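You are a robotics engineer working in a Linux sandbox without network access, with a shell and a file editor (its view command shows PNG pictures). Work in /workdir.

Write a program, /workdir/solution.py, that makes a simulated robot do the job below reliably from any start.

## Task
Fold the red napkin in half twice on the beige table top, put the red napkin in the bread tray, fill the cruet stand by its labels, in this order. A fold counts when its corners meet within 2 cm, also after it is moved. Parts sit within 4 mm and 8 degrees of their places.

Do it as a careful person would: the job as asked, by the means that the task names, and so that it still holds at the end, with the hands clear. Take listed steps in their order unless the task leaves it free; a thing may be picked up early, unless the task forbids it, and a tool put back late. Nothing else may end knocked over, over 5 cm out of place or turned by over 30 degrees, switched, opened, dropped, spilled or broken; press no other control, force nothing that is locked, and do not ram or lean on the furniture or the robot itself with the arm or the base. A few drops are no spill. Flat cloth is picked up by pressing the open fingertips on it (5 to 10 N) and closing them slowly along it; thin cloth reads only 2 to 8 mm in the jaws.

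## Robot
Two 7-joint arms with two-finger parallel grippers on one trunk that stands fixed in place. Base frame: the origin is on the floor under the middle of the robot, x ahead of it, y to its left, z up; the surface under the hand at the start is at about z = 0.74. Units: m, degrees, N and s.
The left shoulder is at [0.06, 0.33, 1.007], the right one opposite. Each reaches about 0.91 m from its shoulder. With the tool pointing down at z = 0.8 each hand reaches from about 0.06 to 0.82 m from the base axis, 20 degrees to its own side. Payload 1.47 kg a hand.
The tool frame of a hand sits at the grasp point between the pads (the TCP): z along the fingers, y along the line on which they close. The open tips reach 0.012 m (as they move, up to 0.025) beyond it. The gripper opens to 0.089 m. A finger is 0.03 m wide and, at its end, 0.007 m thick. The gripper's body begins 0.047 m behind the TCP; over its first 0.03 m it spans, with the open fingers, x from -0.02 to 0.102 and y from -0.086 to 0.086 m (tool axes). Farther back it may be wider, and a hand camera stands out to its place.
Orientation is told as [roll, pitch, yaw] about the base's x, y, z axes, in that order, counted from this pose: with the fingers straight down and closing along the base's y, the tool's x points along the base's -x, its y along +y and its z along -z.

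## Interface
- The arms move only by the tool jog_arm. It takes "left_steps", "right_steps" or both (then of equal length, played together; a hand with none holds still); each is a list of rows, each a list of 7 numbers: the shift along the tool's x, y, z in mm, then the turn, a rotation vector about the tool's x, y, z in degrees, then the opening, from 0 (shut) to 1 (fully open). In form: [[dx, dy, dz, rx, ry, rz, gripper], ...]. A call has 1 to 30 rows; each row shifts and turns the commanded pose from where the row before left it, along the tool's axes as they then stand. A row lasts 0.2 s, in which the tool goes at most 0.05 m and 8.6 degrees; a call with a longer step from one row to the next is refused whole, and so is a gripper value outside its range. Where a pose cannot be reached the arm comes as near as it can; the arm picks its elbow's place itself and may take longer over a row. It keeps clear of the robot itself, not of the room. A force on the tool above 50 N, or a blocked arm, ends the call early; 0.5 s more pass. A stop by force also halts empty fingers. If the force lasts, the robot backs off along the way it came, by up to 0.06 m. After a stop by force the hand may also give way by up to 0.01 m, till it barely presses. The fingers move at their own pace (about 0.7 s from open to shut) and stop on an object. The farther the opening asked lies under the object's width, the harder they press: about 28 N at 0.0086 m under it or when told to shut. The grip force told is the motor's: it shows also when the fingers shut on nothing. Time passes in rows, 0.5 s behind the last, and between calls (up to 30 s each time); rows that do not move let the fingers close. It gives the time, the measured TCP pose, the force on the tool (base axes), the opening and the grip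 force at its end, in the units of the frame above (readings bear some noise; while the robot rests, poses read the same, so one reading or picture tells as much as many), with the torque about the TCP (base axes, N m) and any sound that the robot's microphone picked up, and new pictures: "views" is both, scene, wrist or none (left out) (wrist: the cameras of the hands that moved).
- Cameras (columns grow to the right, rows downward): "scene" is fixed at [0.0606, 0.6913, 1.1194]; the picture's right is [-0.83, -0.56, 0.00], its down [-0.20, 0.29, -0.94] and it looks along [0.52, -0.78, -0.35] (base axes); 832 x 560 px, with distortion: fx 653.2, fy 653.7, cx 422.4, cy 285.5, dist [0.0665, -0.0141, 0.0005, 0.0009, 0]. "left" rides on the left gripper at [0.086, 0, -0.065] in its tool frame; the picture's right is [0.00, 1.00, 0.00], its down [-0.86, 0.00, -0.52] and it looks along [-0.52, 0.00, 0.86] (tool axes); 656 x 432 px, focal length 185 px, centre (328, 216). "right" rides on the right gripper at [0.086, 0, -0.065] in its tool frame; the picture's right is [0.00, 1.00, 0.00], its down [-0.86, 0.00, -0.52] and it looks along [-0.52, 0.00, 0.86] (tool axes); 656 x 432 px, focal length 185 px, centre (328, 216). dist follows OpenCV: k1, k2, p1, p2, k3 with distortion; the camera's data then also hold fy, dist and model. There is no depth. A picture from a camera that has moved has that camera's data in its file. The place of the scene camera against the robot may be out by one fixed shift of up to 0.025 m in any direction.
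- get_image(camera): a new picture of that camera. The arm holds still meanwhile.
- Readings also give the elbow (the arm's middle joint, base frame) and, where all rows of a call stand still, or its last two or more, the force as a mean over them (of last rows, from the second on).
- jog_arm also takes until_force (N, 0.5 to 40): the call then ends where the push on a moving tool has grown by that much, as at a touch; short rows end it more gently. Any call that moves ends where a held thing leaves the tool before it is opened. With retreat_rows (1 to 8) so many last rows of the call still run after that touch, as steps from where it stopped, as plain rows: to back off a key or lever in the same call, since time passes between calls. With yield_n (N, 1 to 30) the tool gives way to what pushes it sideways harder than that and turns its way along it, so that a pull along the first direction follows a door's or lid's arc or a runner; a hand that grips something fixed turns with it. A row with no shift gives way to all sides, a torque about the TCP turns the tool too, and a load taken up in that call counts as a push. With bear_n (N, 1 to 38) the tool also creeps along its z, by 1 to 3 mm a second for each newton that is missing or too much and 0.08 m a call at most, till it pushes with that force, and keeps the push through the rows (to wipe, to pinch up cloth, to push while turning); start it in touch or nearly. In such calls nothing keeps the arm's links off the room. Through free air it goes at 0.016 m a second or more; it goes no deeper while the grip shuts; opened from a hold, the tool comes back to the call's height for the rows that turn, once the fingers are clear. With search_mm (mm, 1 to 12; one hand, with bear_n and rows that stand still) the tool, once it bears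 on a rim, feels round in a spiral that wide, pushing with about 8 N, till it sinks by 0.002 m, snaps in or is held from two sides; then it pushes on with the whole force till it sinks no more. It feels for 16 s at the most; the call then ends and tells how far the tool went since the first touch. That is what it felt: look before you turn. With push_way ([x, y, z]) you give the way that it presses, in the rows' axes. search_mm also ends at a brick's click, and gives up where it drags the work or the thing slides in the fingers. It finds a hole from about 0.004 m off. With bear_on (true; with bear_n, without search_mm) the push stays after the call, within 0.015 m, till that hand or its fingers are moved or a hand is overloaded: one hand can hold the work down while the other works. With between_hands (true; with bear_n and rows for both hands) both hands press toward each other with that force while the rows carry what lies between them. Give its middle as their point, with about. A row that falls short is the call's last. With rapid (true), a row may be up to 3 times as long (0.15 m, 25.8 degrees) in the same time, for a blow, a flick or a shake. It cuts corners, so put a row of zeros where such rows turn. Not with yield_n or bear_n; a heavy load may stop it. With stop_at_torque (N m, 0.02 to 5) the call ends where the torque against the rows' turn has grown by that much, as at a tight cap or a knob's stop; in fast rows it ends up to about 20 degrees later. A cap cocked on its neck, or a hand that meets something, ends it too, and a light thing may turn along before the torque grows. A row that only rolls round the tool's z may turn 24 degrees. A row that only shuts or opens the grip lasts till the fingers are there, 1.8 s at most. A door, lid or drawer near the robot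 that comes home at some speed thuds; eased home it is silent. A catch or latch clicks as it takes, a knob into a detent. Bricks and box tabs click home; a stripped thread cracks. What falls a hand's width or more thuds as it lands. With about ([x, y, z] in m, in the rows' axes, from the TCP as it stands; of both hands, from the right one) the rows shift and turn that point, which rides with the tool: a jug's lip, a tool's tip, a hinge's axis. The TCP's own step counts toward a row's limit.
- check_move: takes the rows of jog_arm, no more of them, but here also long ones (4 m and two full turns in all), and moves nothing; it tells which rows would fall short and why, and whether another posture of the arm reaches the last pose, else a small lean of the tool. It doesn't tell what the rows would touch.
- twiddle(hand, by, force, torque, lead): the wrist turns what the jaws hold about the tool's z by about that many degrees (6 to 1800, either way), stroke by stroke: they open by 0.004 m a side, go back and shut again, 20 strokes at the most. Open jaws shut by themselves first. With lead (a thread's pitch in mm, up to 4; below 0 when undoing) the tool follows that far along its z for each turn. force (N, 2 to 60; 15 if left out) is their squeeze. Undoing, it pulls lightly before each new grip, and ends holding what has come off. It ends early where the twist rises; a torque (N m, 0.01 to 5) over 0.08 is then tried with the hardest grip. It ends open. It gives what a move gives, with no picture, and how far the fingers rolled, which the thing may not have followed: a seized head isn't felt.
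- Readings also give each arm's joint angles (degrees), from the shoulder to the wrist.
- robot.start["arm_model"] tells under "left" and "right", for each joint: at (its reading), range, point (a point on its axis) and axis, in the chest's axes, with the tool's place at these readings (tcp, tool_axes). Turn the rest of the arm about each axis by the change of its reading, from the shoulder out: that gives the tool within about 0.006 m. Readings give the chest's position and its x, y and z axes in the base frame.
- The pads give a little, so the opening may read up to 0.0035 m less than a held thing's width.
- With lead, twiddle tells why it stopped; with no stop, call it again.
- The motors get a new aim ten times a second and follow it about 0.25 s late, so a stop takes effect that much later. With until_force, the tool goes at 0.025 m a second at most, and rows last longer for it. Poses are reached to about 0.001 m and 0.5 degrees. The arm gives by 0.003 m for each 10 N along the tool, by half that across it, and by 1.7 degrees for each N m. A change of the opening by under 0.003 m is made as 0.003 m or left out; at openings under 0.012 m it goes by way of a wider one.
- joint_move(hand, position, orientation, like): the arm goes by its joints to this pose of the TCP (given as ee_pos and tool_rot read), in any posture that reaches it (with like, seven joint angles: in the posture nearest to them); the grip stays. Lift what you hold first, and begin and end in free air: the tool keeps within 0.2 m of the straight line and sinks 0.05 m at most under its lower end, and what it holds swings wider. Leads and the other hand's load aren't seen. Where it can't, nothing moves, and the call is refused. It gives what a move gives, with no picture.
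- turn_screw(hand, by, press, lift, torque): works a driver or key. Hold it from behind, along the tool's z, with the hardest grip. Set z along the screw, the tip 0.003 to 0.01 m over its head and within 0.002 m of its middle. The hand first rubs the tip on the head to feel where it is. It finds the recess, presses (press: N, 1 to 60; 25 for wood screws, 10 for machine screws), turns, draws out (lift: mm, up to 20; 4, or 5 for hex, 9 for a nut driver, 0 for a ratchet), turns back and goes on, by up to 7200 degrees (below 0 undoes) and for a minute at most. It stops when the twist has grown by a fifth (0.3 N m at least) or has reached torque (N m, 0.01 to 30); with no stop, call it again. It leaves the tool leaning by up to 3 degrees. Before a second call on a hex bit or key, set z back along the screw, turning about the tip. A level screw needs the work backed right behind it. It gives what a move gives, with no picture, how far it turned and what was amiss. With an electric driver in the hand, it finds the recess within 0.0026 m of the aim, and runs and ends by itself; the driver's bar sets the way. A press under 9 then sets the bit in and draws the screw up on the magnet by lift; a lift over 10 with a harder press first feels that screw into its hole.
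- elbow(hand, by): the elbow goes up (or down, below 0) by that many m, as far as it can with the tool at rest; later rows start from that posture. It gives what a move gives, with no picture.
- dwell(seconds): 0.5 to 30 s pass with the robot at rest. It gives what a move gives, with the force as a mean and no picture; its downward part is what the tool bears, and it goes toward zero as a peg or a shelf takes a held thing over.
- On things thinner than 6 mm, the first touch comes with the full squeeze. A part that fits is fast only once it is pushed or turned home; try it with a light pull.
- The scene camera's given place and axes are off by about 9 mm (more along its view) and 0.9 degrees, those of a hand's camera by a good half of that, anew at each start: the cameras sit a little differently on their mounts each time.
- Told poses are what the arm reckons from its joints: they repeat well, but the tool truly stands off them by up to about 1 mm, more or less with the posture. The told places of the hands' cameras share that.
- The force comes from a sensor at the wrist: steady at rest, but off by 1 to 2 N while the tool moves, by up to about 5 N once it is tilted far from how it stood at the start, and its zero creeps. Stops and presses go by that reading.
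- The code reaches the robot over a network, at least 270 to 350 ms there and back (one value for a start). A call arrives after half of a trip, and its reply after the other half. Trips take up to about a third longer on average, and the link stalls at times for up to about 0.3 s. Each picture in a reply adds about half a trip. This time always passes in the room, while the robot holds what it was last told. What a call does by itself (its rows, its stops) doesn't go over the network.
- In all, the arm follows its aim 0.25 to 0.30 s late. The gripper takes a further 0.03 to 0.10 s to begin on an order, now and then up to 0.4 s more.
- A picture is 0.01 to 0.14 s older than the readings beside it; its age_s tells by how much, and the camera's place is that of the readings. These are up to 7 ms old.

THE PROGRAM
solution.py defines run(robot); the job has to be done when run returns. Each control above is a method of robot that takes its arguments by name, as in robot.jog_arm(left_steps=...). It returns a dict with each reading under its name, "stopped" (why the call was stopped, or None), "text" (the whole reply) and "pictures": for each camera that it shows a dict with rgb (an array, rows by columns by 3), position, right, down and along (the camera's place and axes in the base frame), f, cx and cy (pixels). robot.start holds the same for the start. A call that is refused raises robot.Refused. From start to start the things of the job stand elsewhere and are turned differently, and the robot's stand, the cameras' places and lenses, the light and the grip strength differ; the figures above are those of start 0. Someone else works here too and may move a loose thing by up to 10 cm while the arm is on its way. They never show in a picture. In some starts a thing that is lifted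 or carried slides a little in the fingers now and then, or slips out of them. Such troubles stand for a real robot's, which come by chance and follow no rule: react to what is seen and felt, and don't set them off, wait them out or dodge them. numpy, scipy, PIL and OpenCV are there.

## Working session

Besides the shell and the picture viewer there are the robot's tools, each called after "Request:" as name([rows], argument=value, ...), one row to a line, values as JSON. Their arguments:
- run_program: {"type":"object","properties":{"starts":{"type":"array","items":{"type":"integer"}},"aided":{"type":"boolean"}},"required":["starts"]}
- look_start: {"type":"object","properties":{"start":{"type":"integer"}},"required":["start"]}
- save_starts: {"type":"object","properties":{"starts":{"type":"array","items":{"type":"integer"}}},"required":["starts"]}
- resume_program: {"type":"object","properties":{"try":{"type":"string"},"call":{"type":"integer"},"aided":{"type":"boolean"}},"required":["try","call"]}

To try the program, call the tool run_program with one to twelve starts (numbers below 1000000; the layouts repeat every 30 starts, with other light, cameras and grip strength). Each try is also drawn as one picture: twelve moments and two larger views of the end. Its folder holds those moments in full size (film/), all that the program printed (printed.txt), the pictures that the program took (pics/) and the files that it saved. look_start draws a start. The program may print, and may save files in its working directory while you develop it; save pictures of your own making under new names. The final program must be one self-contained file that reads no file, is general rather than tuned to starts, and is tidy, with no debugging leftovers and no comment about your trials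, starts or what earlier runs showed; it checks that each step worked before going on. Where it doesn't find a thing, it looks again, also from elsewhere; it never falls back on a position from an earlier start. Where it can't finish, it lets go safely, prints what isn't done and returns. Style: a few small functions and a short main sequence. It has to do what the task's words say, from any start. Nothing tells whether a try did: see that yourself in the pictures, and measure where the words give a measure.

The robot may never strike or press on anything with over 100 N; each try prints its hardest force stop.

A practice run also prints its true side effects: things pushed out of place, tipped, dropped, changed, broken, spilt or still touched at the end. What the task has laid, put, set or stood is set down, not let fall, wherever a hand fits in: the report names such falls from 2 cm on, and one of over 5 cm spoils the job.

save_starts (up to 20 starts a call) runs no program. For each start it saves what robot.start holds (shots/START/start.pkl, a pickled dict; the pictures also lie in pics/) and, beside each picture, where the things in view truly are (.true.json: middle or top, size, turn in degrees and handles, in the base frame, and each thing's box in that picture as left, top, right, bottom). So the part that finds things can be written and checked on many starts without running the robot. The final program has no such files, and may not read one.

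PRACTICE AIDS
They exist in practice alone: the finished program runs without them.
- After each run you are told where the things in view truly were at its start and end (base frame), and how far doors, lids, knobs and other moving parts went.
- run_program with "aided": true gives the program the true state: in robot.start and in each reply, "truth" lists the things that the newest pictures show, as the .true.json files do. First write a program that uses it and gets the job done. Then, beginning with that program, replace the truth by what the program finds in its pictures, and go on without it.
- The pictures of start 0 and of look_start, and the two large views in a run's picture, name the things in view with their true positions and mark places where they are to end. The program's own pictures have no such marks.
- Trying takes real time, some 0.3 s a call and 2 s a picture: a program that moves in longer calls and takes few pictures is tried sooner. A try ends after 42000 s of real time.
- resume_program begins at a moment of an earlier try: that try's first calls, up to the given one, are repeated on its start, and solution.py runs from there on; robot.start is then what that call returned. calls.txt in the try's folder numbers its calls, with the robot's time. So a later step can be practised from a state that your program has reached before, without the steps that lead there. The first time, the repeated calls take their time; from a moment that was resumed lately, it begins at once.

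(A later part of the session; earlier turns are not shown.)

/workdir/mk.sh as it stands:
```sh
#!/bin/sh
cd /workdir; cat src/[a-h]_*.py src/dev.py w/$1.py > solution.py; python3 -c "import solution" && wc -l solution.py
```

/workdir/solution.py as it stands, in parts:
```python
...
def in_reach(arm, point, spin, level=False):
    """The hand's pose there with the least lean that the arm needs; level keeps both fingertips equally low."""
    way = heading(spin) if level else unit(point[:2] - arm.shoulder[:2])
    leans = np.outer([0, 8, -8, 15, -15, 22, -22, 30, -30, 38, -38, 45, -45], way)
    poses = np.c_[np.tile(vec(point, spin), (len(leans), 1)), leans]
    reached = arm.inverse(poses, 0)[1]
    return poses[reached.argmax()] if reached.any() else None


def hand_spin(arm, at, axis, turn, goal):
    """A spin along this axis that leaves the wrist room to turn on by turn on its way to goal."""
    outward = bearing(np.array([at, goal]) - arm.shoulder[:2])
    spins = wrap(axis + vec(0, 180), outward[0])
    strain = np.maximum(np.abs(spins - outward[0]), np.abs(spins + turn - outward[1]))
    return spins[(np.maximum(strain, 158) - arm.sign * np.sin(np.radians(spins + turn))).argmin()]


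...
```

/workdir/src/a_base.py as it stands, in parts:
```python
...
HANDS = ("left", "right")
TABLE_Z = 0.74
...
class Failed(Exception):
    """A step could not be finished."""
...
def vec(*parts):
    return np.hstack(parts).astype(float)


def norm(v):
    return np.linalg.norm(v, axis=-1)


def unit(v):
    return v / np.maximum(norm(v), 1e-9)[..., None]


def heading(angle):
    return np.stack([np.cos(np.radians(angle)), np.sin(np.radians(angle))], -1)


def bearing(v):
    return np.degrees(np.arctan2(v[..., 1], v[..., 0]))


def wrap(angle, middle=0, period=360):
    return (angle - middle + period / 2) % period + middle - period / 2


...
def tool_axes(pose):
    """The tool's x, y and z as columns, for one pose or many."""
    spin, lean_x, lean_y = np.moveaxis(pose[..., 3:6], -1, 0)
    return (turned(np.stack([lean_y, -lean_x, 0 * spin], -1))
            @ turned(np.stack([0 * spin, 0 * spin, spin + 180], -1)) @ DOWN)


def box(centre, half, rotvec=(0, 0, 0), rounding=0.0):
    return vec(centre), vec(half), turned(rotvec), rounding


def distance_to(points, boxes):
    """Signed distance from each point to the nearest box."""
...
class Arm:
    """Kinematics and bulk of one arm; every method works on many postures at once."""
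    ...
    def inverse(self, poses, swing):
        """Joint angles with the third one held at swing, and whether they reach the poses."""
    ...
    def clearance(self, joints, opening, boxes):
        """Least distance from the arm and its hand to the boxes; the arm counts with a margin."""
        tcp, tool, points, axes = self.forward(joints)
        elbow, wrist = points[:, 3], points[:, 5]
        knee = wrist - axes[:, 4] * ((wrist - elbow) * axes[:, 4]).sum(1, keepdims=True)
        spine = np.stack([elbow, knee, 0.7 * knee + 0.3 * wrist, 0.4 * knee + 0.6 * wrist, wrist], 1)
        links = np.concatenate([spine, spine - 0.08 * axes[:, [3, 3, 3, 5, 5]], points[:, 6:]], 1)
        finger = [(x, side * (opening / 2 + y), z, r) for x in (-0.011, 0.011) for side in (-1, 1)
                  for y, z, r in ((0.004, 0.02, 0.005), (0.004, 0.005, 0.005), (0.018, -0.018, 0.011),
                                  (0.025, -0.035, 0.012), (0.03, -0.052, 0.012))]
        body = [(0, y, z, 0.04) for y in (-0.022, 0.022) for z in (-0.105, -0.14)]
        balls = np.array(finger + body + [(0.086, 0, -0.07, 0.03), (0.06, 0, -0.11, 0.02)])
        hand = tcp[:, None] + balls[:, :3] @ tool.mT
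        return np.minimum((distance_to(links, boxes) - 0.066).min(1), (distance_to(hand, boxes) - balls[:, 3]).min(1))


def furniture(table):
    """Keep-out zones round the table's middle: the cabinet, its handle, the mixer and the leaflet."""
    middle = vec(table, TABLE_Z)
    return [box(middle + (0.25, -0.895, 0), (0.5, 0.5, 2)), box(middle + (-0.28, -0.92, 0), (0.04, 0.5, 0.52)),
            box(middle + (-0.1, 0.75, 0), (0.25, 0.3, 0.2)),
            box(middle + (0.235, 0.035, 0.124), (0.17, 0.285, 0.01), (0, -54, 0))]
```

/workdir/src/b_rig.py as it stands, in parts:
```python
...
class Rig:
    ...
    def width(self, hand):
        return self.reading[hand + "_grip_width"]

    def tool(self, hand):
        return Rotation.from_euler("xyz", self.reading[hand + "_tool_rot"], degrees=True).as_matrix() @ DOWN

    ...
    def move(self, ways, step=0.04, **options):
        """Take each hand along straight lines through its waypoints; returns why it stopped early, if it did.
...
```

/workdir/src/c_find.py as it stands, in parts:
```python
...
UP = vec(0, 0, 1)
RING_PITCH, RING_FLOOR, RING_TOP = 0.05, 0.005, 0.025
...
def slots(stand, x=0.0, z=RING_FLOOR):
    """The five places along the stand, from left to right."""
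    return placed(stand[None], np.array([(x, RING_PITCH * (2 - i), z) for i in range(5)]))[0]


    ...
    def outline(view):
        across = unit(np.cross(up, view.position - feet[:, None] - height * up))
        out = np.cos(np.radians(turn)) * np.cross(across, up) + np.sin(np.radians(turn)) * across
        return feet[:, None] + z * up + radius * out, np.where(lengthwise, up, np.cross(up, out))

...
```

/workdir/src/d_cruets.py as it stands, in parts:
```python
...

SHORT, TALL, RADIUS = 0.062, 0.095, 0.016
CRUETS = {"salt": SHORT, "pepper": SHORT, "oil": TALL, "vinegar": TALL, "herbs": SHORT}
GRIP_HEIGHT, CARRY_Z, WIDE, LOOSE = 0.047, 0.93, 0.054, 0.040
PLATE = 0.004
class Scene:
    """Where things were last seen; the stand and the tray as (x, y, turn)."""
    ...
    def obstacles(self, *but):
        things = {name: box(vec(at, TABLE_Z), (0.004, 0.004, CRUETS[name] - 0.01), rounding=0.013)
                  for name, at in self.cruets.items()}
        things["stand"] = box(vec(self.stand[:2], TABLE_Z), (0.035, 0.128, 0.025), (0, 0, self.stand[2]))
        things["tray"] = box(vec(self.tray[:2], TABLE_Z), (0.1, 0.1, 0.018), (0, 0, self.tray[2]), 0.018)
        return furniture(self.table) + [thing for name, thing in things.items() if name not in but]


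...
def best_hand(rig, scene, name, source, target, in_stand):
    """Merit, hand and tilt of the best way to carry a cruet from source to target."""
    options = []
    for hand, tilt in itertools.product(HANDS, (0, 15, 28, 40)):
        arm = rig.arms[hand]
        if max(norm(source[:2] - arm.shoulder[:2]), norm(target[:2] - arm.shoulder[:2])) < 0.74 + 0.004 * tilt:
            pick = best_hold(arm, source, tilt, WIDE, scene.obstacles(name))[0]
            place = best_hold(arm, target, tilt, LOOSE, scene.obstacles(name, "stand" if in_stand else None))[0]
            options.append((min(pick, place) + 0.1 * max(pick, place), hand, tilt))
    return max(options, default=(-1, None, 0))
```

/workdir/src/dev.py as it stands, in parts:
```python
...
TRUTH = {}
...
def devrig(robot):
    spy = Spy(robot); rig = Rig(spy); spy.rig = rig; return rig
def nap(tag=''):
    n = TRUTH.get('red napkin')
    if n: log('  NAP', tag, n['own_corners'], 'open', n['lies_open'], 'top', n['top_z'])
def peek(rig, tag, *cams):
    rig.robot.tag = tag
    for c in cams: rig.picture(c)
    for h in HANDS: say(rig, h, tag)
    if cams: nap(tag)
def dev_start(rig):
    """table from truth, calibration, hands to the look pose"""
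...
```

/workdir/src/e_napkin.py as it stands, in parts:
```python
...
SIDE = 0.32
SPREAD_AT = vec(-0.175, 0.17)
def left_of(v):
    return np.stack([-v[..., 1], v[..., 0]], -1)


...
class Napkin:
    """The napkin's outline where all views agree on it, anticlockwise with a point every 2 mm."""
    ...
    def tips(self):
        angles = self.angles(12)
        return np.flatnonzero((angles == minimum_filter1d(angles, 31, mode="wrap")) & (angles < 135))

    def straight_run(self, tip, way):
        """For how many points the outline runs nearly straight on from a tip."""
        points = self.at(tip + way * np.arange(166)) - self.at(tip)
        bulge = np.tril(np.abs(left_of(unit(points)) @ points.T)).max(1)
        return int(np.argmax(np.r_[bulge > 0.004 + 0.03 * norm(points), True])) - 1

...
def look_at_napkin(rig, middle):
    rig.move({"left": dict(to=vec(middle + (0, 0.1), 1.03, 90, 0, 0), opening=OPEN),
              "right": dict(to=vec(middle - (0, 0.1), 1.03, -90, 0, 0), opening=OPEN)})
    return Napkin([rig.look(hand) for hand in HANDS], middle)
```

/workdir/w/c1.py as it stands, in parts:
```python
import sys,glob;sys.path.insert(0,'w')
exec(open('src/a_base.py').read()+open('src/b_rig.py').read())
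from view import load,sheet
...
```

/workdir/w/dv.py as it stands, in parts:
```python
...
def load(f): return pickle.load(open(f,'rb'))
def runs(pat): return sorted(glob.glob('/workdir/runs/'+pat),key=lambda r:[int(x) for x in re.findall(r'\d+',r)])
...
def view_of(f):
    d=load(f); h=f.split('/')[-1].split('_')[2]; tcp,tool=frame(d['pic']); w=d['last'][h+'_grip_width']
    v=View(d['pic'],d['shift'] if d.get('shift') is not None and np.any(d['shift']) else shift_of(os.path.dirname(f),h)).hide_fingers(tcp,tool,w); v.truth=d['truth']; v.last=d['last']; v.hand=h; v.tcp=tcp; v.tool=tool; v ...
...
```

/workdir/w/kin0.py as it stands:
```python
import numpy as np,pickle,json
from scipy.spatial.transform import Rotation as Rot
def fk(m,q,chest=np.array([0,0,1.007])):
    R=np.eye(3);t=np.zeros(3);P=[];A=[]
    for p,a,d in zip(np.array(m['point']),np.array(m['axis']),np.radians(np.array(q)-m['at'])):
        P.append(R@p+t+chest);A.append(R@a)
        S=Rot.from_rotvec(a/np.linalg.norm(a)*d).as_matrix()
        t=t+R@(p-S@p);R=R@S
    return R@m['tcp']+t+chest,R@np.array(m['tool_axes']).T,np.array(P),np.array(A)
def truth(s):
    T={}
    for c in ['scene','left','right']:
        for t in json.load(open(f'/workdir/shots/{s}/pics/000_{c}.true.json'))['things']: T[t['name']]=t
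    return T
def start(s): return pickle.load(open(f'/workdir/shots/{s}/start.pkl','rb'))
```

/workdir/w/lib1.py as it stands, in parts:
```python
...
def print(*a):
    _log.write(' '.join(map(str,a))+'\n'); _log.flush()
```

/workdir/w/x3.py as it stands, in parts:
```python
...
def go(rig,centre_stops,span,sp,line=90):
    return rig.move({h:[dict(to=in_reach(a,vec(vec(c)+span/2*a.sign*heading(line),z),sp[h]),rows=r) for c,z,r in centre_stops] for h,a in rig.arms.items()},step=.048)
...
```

View /workdir/w/a.jpg

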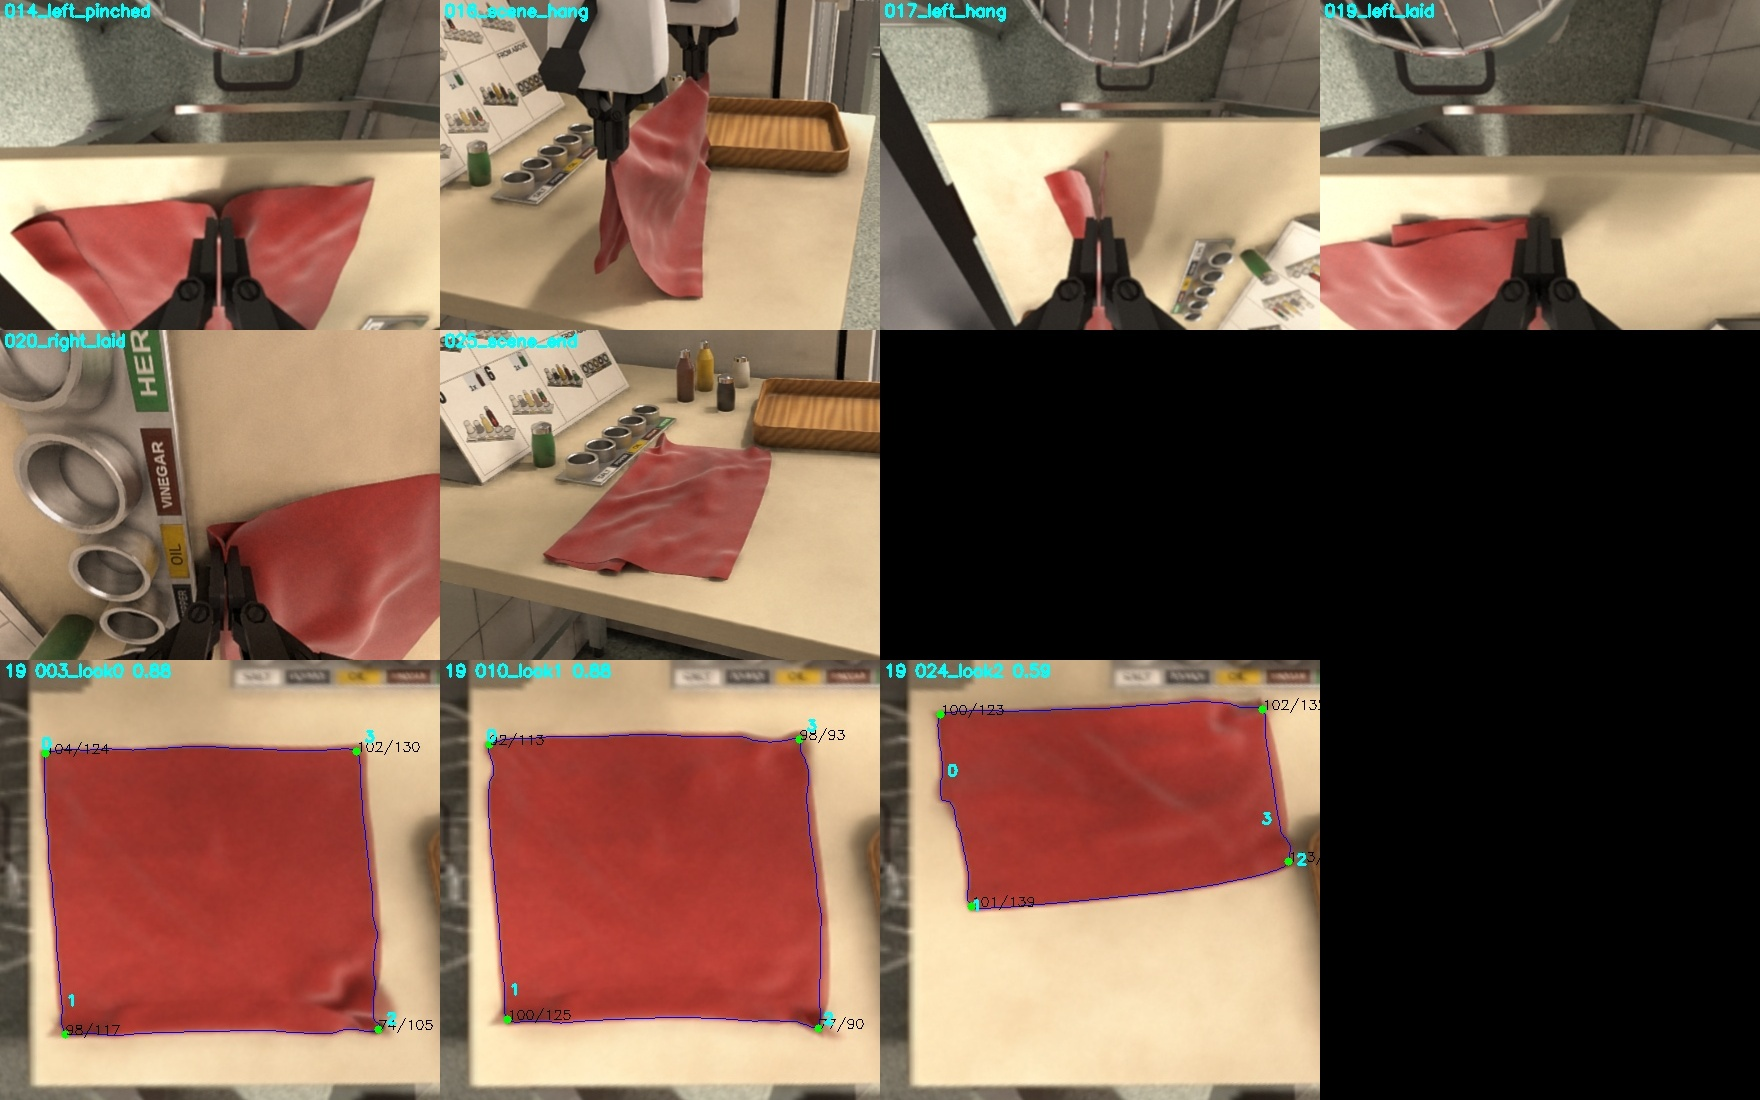

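```bash
cd /workdir; python3 - <<'E'
s=open('src/a_base.py').read()
old=s[s.index("        finger = [(x, side * (opening / 2 + y), z, r)"):s.index("def furniture(table)")]
s=s.replace(old,'''        hand, radii = hand_balls(tcp, tool, opening)
        return np.minimum((distance_to(links, boxes) - 0.066).min(1), (distance_to(hand, boxes) - radii).min(1))


def hand_balls(tcp, tool, opening):
    """Centres and radii of balls that cover a hand with its camera."""
    finger = [(x, side * (opening / 2 + y), z, r) for x in (-0.011, 0.011) for side in (-1, 1)
              for y, z, r in ((0.004, 0.02, 0.005), (0.004, 0.005, 0.005), (0.018, -0.018, 0.011),
                              (0.025, -0.035, 0.012), (0.03, -0.052, 0.012))]
    body = [(0, y, z, 0.04) for y in (-0.022, 0.022) for z in (-0.105, -0.14)]
    balls = np.array(finger + body + [(0.086, 0, -0.07, 0.03), (0.06, 0, -0.11, 0.02)])
    return tcp[..., None, :] + balls[:, :3] @ tool.mT, balls[:, 3]


''')
open('src/a_base.py','w').write(s)
s=open('src/d_cruets.py').read()
s=s.replace('''SHORT, TALL, RADIUS = 0.062, 0.095, 0.016
CRUETS = {"salt": SHORT, "pepper": SHORT, "oil": TALL, "vinegar": TALL, "herbs": SHORT}
''','')
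s=s.replace('''        things["stand"] = box(vec(self.stand[:2], TABLE_Z), (0.035, 0.128, 0.025), (0, 0, self.stand[2]))
''','''        things["rings"] = box(vec(self.stand[:2], TABLE_Z), (0.022, 0.122, RING_TOP), (0, 0, self.stand[2]))
        things["plate"] = box(slots(self.stand, -0.009, 0)[2], (0.034, 0.128, 0.004), (0, 0, self.stand[2]))
''').replace('"stand" if in_stand else None','*(("rings", "plate") if in_stand else ())')
open('src/d_cruets.py','w').write(s)
E
cat > src/f_cloth.py <<'E'


# ---------------------------------------------------------------- handling the napkin

PINCH_WIDTH, PINCH_Z, LAY_Z = 0.04, 0.767, 0.769
TOUCH_Z = TABLE_Z + 0.002


def in_reach(arm, point, spin, level=False):
    """The hand's pose there with the least lean that the arm needs; level keeps both fingertips equally low."""
    way = heading(spin) if level else unit(point[:2] - arm.shoulder[:2])
    leans = np.outer([0, 8, -8, 15, -15, 22, -22, 30, -30, 38, -38, 45, -45], way)
    poses = np.c_[np.tile(vec(point, spin), (len(leans), 1)), leans]
    reached = arm.inverse(poses, 0)[1]
    return poses[reached.argmax()] if reached.any() else None if level else poses[0]


def hand_spin(arm, at, axis, turn, goal):
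    """A spin along this axis that leaves the wrist room to turn on by turn on its way to goal."""
    outward = bearing(np.array([at, goal]) - arm.shoulder[:2])
    spins = wrap(axis + vec(0, 180), outward[0])
    strain = np.maximum(np.abs(spins - outward[0]), np.abs(spins + turn - outward[1]))
    return spins[(np.maximum(strain, 160) - arm.sign * np.sin(np.radians(spins + turn))).argmin()]


def room_to_pinch(scene, pose):
    balls, radii = hand_balls(pose[:3] - 0.005 * UP, tool_axes(pose), PINCH_WIDTH)
    on_table = pose[0] > scene.table[0] - 0.36 and pose[1] < scene.table[1] + 0.345
    return on_table and (distance_to(balls, scene.obstacles()) - radii).min() > 0.003


def hands_apart(poses):
    (left, radii), (right, _) = (hand_balls(pose[:3], tool_axes(pose), PINCH_WIDTH) for pose in poses)
    return (norm(left[:, None] - right) - radii[:, None] - radii).min() > 0.015


def pinch(rig, poses):
    """Pinch up the cloth at each hand's pose and lift it a little; lets go again unless all hands hold it."""
    rig.move({hand: [dict(to=pose + (0, 0, 0.08, 0, 0, 0), opening=PINCH_WIDTH), dict(to=pose, rows=3)]
              for hand, pose in poses.items()}, step=0.048)
    rig.move({hand: dict(opening=0, rows=6) for hand in poses}, bear_n=7)
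    rig.move({hand: dict(by=(0, 0, 0.02)) for hand in poses})
    peek(rig, 'pinched')
    if all(0.0006 < rig.width(hand) < 0.02 for hand in poses):
        return True
    let_go(rig, poses)
    return False


def let_go(rig, hands):
    rig.move({hand: [dict(opening=PINCH_WIDTH, rows=4), {}, dict(by=(0, 0, 0.07), rows=2)] for hand in hands})


def carry(rig, holds, stops):
    """Take the held cloth through (place, height, rows) stops; holds gives each hand's offset and spin."""
    return rig.move({hand: [dict(to=in_reach(rig.arms[hand], vec(place + offset, z), spin), rows=rows)
                            for place, z, rows in stops] for hand, (offset, spin) in holds.items()}, step=0.048)


def lay(rig, holds, end, way, length, floor=0.0):
    """Lift cloth that will hang by this length, lay it down moving along way as far as end, and let go."""
    touch, start = TOUCH_Z + floor + length, end - (length - 0.01) * way
    here = np.mean([rig.pose(hand)[:2] for hand in holds], 0)
    carry(rig, holds, [((here + start) / 2, max(touch - 0.04, 0.92), 3), (start - 0.03 * way, touch + 0.025, 3),
                       (start - 0.03 * way, touch + 0.025, 2)])
    peek(rig, 'hang', 'scene')
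    carry(rig, holds, [(start + 0.02 * way, touch - 0.012, 3), (end - 0.02 * way, LAY_Z + floor + 0.012, round(length / 0.025)),
                       (end, LAY_Z + floor, 2)])
    peek(rig, 'laid', *holds)
    let_go(rig, holds)


def hem_pairs(napkin, free_side):
    """Straight stretches of the outline to lift the napkin by: merit, and choices of (place, outward) at both ends."""
    angles = napkin.angles(12)
    for tip, way in itertools.product(napkin.tips(), (-1, 1)):
        count = napkin.straight_run(tip, way)
        end = min(tip + way * np.arange(max(count - 20, 0), count + 1), key=lambda i: angles[i % len(angles)])
        ends = np.array([tip, end])
        along, free = napkin.at(end) - napkin.at(tip), free_side * (napkin.at(ends) - napkin.outline.mean(0))[:, 0]
        square = np.minimum(np.abs(angles[ends % len(angles)] - 90), 60)
        if norm(along) > 0.17:
            inward = 0.021 * way * left_of(unit(along))
            yield (1 + 1.5 * norm(along) + free.max() + 0.3 * free.min() - square @ (0.002, 0.001),
                   [[(napkin.at(i + side * way * slide) + inward, -side * unit(along)) for slide in (7, 14, 21, 28)]
                    for i, side in ((tip, 1), (end, -1))], inward)


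def tip_pairs(napkin):
    """Pairs of tips to lift the napkin by, in the form of hem_pairs."""
    angles = napkin.angles(12)
    for pair in itertools.combinations(napkin.tips(), 2):
        points = napkin.at(np.array(pair))
        outward = [unit(napkin.at(tip) - (napkin.at(tip - 12) + napkin.at(tip + 12)) / 2) for tip in pair]
        yield (norm(points[0] - points[1]) - 0.001 * np.maximum(angles[list(pair)], 90).sum(),
               [[(point - depth * out, out) for depth in (0.019, 0.03, 0.045)] for point, out in zip(points, outward)], None)


def plan_pinches(rig, scene, choices):
    """Poses for both hands at the first free choices, and their spins once the pair lies across the table."""
    spots = [next(((at, out) for at, out in end if room_to_pinch(scene, vec(at, PINCH_Z, bearing(out), 0, 0))), None)
             for end in choices]
    if None in spots:
        return None
    spots.sort(key=lambda spot: -spot[0] @ (0.2, 1))
    across = spots[0][0] - spots[1][0]
    poses, holds = {}, {}
    for (hand, arm), (at, out) in zip(rig.arms.items(), spots):
        turn, offset = wrap(90 * arm.sign - bearing(out), 90 - bearing(across)), vec(0, arm.sign * (norm(across) / 2 + 0.003))
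        spin = hand_spin(arm, at, bearing(out), turn, scene.table + SPREAD_AT + offset - (0.15, 0))
        poses[hand], holds[hand] = in_reach(arm, vec(at, PINCH_Z), spin, level=True), (offset, spin + turn)
        if poses[hand] is None or not room_to_pinch(scene, poses[hand]):
            return None
    return (poses, holds) if hands_apart(poses.values()) else None


def shake_out(rig, scene, pairs):
    """Lift the napkin by the best pair of places, let it hang and lay it out; returns the side of its free edge."""
    middle = scene.table + SPREAD_AT
    for _, choices, inward in pairs:
        if plan := plan_pinches(rig, scene, choices):
            break
    else:
        raise Failed("the napkin cannot be reached")
    poses, holds = plan
    log('pair', inward is not None, poses['left'].round(2), poses['right'].round(2))
    if not pinch(rig, poses):
        return None
    if inward is not None:
        side = -np.sign(left_of(poses["left"][:2] - poses["right"][:2]) @ inward)
        lay(rig, holds, middle - (0.135 * side, 0), vec(-side, 0), SIDE - 0.02)
        return side
    carry(rig, {hand: (offset + 0.02 * np.sign(offset), spin) for hand, (offset, spin) in holds.items()}, [(middle + (0, 0.04), 1.0, 1)])
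    rig.move({"right": dict(to=vec(middle[0], rig.pose("left")[1] - 0.4))}, until_force=3)
    half = min((rig.pose("left")[1] - rig.pose("right")[1]) / 2 - 0.005, 0.15)
    lay(rig, {hand: (half * np.sign(offset), spin) for hand, (offset, spin) in holds.items()}, middle - (0.11, 0), vec(-1, 0), 0.25)
    return 1


def side_lengths(corners):
    return norm(np.roll(corners, -1, 0) - corners)


def spread(rig, scene):
    """Work the napkin open until it lies flat; returns it and the side of the edge that hung free."""
    chance, free_side, best = np.random.default_rng(0), 0, 0
    for k in range(ROUNDS):
        rig.robot.tag = f'look{k}'
        napkin = look_at_napkin(rig, scene.table + SPREAD_AT)
        log('ROUND', k, 'call', rig.robot.calls, 'area', round(napkin.area, 3), side_lengths(napkin.corners()), napkin.corners().round(3).tolist()); nap()
        if napkin.area > 0.93 and np.abs(side_lengths(napkin.corners()) - SIDE).max() < 0.018:
            return napkin, free_side or 1
        pairs = list(tip_pairs(napkin)) + (list(hem_pairs(napkin, free_side)) if free_side else [])
        doubt, best = 0.08 * (napkin.area < best + 0.03 and napkin.area < 0.8), max(best, napkin.area)
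        pairs.sort(key=lambda pair: doubt * chance.normal() - pair[0])
        free_side = shake_out(rig, scene, pairs) or free_side
    raise Failed("the napkin does not lie flat")


def first_fold(rig, scene, napkin, free_side):
    """Lift the flat napkin by both ends of its middle line and lay it down doubled."""
    near_right, far_right, far_left, near_left = napkin.corners()
    ends = np.array([near_left + far_left, near_right + far_right]) / 2
    across = unit(ends[0] - ends[1])
    ends += 0.016 * np.array([-across, across])
    poses = {hand: in_reach(arm, vec(end, PINCH_Z), bearing(across * arm.sign), level=True) for (hand, arm), end in zip(rig.arms.items(), ends)}
    if pinch(rig, poses):
        holds = {hand: (vec(0, arm.sign * (norm(ends[0] - ends[1]) / 2 + 0.002)), 90 * arm.sign) for hand, arm in rig.arms.items()}
        lay(rig, holds, scene.table + SPREAD_AT + (0.09 * free_side, 0), vec(free_side, 0), SIDE / 2)


def second_fold(rig, scene, napkin):
    """Lift the doubled napkin by its middle and lay it down doubled again."""
    corners = napkin.corners()
    along = corners[2] + corners[3] - corners[0] - corners[1]
    middle = scene.table + SPREAD_AT
    rig.move({"right": dict(to=vec(middle + (-0.03, -0.3), 1.05))})
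    if pinch(rig, {"left": in_reach(rig.arms["left"], vec(corners.mean(0), PINCH_Z + 0.002), bearing(along) - 90, level=True)}):
        lay(rig, {"left": (vec(0, 0), 0)}, middle - (0, 0.1), vec(0, -1), SIDE / 2, 0.002)
    rig.move({"left": dict(to=vec(middle + (0, 0.1), 1.03))})


def put_in_tray(rig, scene, napkin):
    corners = napkin.corners()
    along = unit(corners[1] - corners[0])
    rig.move({"left": dict(to=vec(scene.table + SPREAD_AT + (0, 0.2), 1.05))})
    at = (corners[0] + corners[1]) / 2 + 0.02 * left_of(along)
    if pinch(rig, {"right": in_reach(rig.arms["right"], vec(at, PINCH_Z + 0.004), bearing(along), level=True)}):
        way = heading(scene.tray[2] - 90)
        lay(rig, {"right": (vec(0, 0), scene.tray[2])}, scene.tray[:2] + 0.06 * way, way, SIDE / 2, 0.012)
E
cat >> src/dev.py <<'E'
ROUNDS = 6
NM = dict(salt='salt cellar', pepper='pepper pot', oil='oil cruet', vinegar='vinegar cruet', herbs='herb shaker')
def true_scene(T):
    tr = TRUTH['bread tray']; st = vec(TRUTH['cruet stand']['centre'][:2])
    return Scene(T, vec(st + (.009, 0), 0), vec(tr['centre'][:2], wrap(tr['yaw'], 0, 90)), {n: vec(TRUTH[NM[n]]['centre'][:2]) for n in NM if NM[n] in TRUTH})
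def look(rig, scene, tag):
    rig.robot.tag = 'look' + tag; n = look_at_napkin(rig, scene.table + SPREAD_AT)
    log('ROUND', tag, 'call', rig.robot.calls, 'area', round(n.area, 3), side_lengths(n.corners()), n.corners().round(3).tolist()); nap(); return n
E
cat > w/x2.py <<'E'
def run(robot):
    rig=devrig(robot); spy=rig.robot
    try:
        T=dev_start(rig); sc=true_scene(T)
        n,side=spread(rig,sc)
        first_fold(rig,sc,n,side); n=look(rig,sc,'F1')
        if n.area>.62: return
        second_fold(rig,sc,n); n=look(rig,sc,'F2'); peek(rig,'end','scene')
        if n.area>.36: return
        put_in_tray(rig,sc,n); rig.move({'right':dict(to=vec(sc.tray[:2]-(.05,0),.95))}); peek(rig,'tray','right','scene')
    except Exception: log(traceback.format_exc())
E
./mk.sh x2; cat > w/n4.py <<'E'
exec(open('w/dv.py').read())
from kin0 import start
log=print
class R: pass
for run in runs('00[89]*'):
    s=int(run.split('start')[-1]); rig=R(); rig.arms={h:Arm(start(s%30),h) for h in HANDS}
    L=sorted(glob.glob(f'{run}/shot_*_left_look*.pkl')); Rr=sorted(glob.glob(f'{run}/shot_*_right_look*.pkl'))
    for k,(a,b) in enumerate(list(zip(L,Rr))[:3]):
        V=[view_of(a),view_of(b)]; tr=V[1].truth; T=load(f'w/state_{s}.pkl')[0]; n=Napkin(V,T+SPREAD_AT); t=tr['bread tray']
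        sc=Scene(T,vec(vec(tr['cruet stand']['centre'][:2])+(.009,0),0),vec(t['centre'][:2],wrap(t['yaw'],0,90)),{})
        pairs=sorted(list(tip_pairs(n))+(list(hem_pairs(n,1)) if k else []),key=lambda p:-p[0]); t0=time.time()
        for i,(m,c,inw) in enumerate(pairs):
            if p:=plan_pinches(rig,sc,c): print(run[5:],k,i,round(m,2),inw is not None,[(p[0][h]-vec(T,0,0,0,0))[[0,1,3,4,5]].round(2).tolist() for h in HANDS],[round(p[1][h][1]) for h in HANDS],None if inw is None else -np.sign(left_of(p[0]["left"][:2]-p[0]["right"][:2])@inw),round(time.time()-t0,1)); break
        else: print(run,k,'NONE')
E
python3 w/n4.py
```

```text
836 solution.py
/workdir/runs/008_start2 0 NONE
dir/runs/008_start2 1 0 1.33 True [[-0.24, 0.28, 138.05, -0.0, 0.0], [-0.11, 0.17, -41.95, 0.0, -0.0]] [90, -90] -1.0 0.0
dir/runs/008_start2 2 0 1.54 True [[-0.05, 0.08, -1.5, 0.0, -0.0], [-0.31, 0.09, -1.5, 0.0, -0.0]] [90, 90] -1.0 0.0
dir/runs/008_start8 0 0 0.01 False [[-0.23, 0.19, 125.32, -0.0, 0.0], [-0.2, 0.01, -104.9, -0.0, -0.0]] [90, -90] None 0.0
dir/runs/008_start8 1 0 1.48 True [[-0.19, 0.27, 81.03, 0.0, 0.0], [-0.23, 0.03, -98.97, -0.0, -0.0]] [90, -90] -1.0 0.0
dir/runs/008_start8 2 0 1.54 True [[-0.07, 0.32, 90.17, -0.0, 0.0], [-0.07, 0.05, -89.83, 0.0, -0.0]] [90, -90] -1.0 0.0
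dir/runs/008_start15 0 0 0.02 False [[-0.22, 0.19, 145.85, -0.0, 0.0], [-0.1, 0.06, 18.47, 0.0, 0.0]] [90, -90] None 0.0
dir/runs/008_start15 1 0 1.15 True [[-0.27, 0.33, 90.63, -0.0, 0.0], [-0.27, 0.13, -89.37, 0.0, -0.0]] [90, -90] 1.0 0.0
dir/runs/008_start15 2 0 1.49 True [[-0.21, 0.27, 89.59, 0.0, 0.0], [-0.21, -0.0, -90.41, -0.0, -0.0]] [90, -90] -1.0 0.0
dir/runs/008_start19 0 0 0.05 False [[-0.17, 0.25, -26.26, 0.0, -0.0], [-0.02, 0.11, 31.12, 0.0, 0.0]] [-90, -90] None 0.0
dir/runs/008_start19 1 0 1.49 True [[-0.08, 0.17, 43.88, 0.0, 0.0], [-0.28, -0.01, 43.88, 0.0, 0.0]] [90, 90] -1.0 0.0
dir/runs/008_start19 2 0 1.61 True [[-0.07, 0.32, 90.71, -0.0, 0.0], [-0.07, 0.05, -89.29, 0.0, -0.0]] [90, -90] -1.0 0.0
dir/runs/009_start8 0 0 0.02 False [[-0.23, 0.19, 132.21, -0.0, 0.0], [-0.2, 0.01, -107.56, -0.0, -0.0]] [90, -90] None 0.0
dir/runs/009_start8 1 0 1.51 True [[-0.12, 0.24, 68.16, 0.0, 0.0], [-0.22, 0.0, -111.84, -0.0, -0.0]] [90, -90] -1.0 0.0
dir/runs/009_start8 2 0 1.6 True [[-0.04, 0.32, 90.83, -0.0, 0.0], [-0.03, 0.04, -89.17, 0.0, -0.0]] [90, -90] -1.0 0.0
dir/runs/009_start15 0 0 0.02 False [[-0.22, 0.19, 146.75, -0.0, 0.0], [-0.13, 0.02, -79.96, 0.0, -0.0]] [90, -90] None 0.0
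dir/runs/009_start15 1 0 1.6 True [[-0.13, 0.22, 63.13, 0.0, 0.0], [-0.26, -0.04, -116.87, -0.0, -0.0]] [90, -90] -1.0 0.0
dir/runs/009_start15 2 0 1.63 True [[-0.12, 0.22, 62.2, 0.0, 0.0], [-0.25, -0.04, 62.2, 0.0, 0.0]] [90, 90] -1.0 0.0
dir/runs/009_start19 0 0 0.06 False [[-0.17, 0.25, -28.91, 0.0, -0.0], [-0.02, 0.11, 28.83, 0.0, 0.0]] [-90, -90] None 0.0
dir/runs/009_start19 1 0 0.07 False [[-0.18, 0.25, -18.39, 0.0, -0.0], [-0.02, 0.11, 27.69, 0.0, 0.0]] [-90, -90] None 0.0
dir/runs/009_start19 2 0 0.06 False [[-0.18, 0.26, -34.57, 0.0, -0.0], [-0.02, 0.11, 31.64, 0.0, 0.0]] [-90, -90] None 0.0
dir/runs/009_start38 0 0 0.01 False [[-0.24, 0.2, 128.58, -0.0, 0.0], [-0.21, 0.01, -104.69, -0.0, -0.0]] [90, -90] None 0.0
dir/runs/009_start38 1 0 1.6 True [[-0.09, 0.21, 59.03, 0.0, 0.0], [-0.24, -0.04, -120.97, -0.0, -0.0]] [90, -90] -1.0 0.0
dir/runs/009_start38 2 0 1.63 True [[-0.08, 0.19, 57.2, 0.0, 0.0], [-0.23, -0.04, -122.8, -0.0, -0.0]] [90, -90] -1.0 0.0
dir/runs/009_start45 0 1 0.02 False [[-0.22, 0.2, -26.06, 0.0, -0.0], [-0.13, 0.02, -75.35, 0.0, -0.0]] [-90, -90] None 0.0
dir/runs/009_start45 1 0 0.17 False [[-0.3, 0.32, 102.39, -0.0, 0.0], [-0.27, 0.02, -106.18, -0.0, -0.0]] [90, -90] None 0.0
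dir/runs/009_start45 2 1 0.11 False [[-0.3, 0.3, 114.82, -0.0, 0.0], [-0.29, 0.04, 36.05, 0.0, 0.0]] [90, 90] None 0.0
dir/runs/009_start49 0 0 0.06 False [[-0.17, 0.25, -35.37, 0.0, -0.0], [-0.02, 0.11, 31.04, 0.0, 0.0]] [-90, -90] None 0.0
dir/runs/009_start49 1 0 0.05 False [[-0.17, 0.25, 137.58, -0.0, 0.0], [-0.02, 0.11, 31.09, 0.0, 0.0]] [90, -90] None 0.0
dir/runs/009_start49 2 0 0.05 False [[-0.17, 0.24, 122.21, -0.0, 0.0], [-0.02, 0.11, 28.43, 0.0, 0.0]] [90, -90] None 0.0
```

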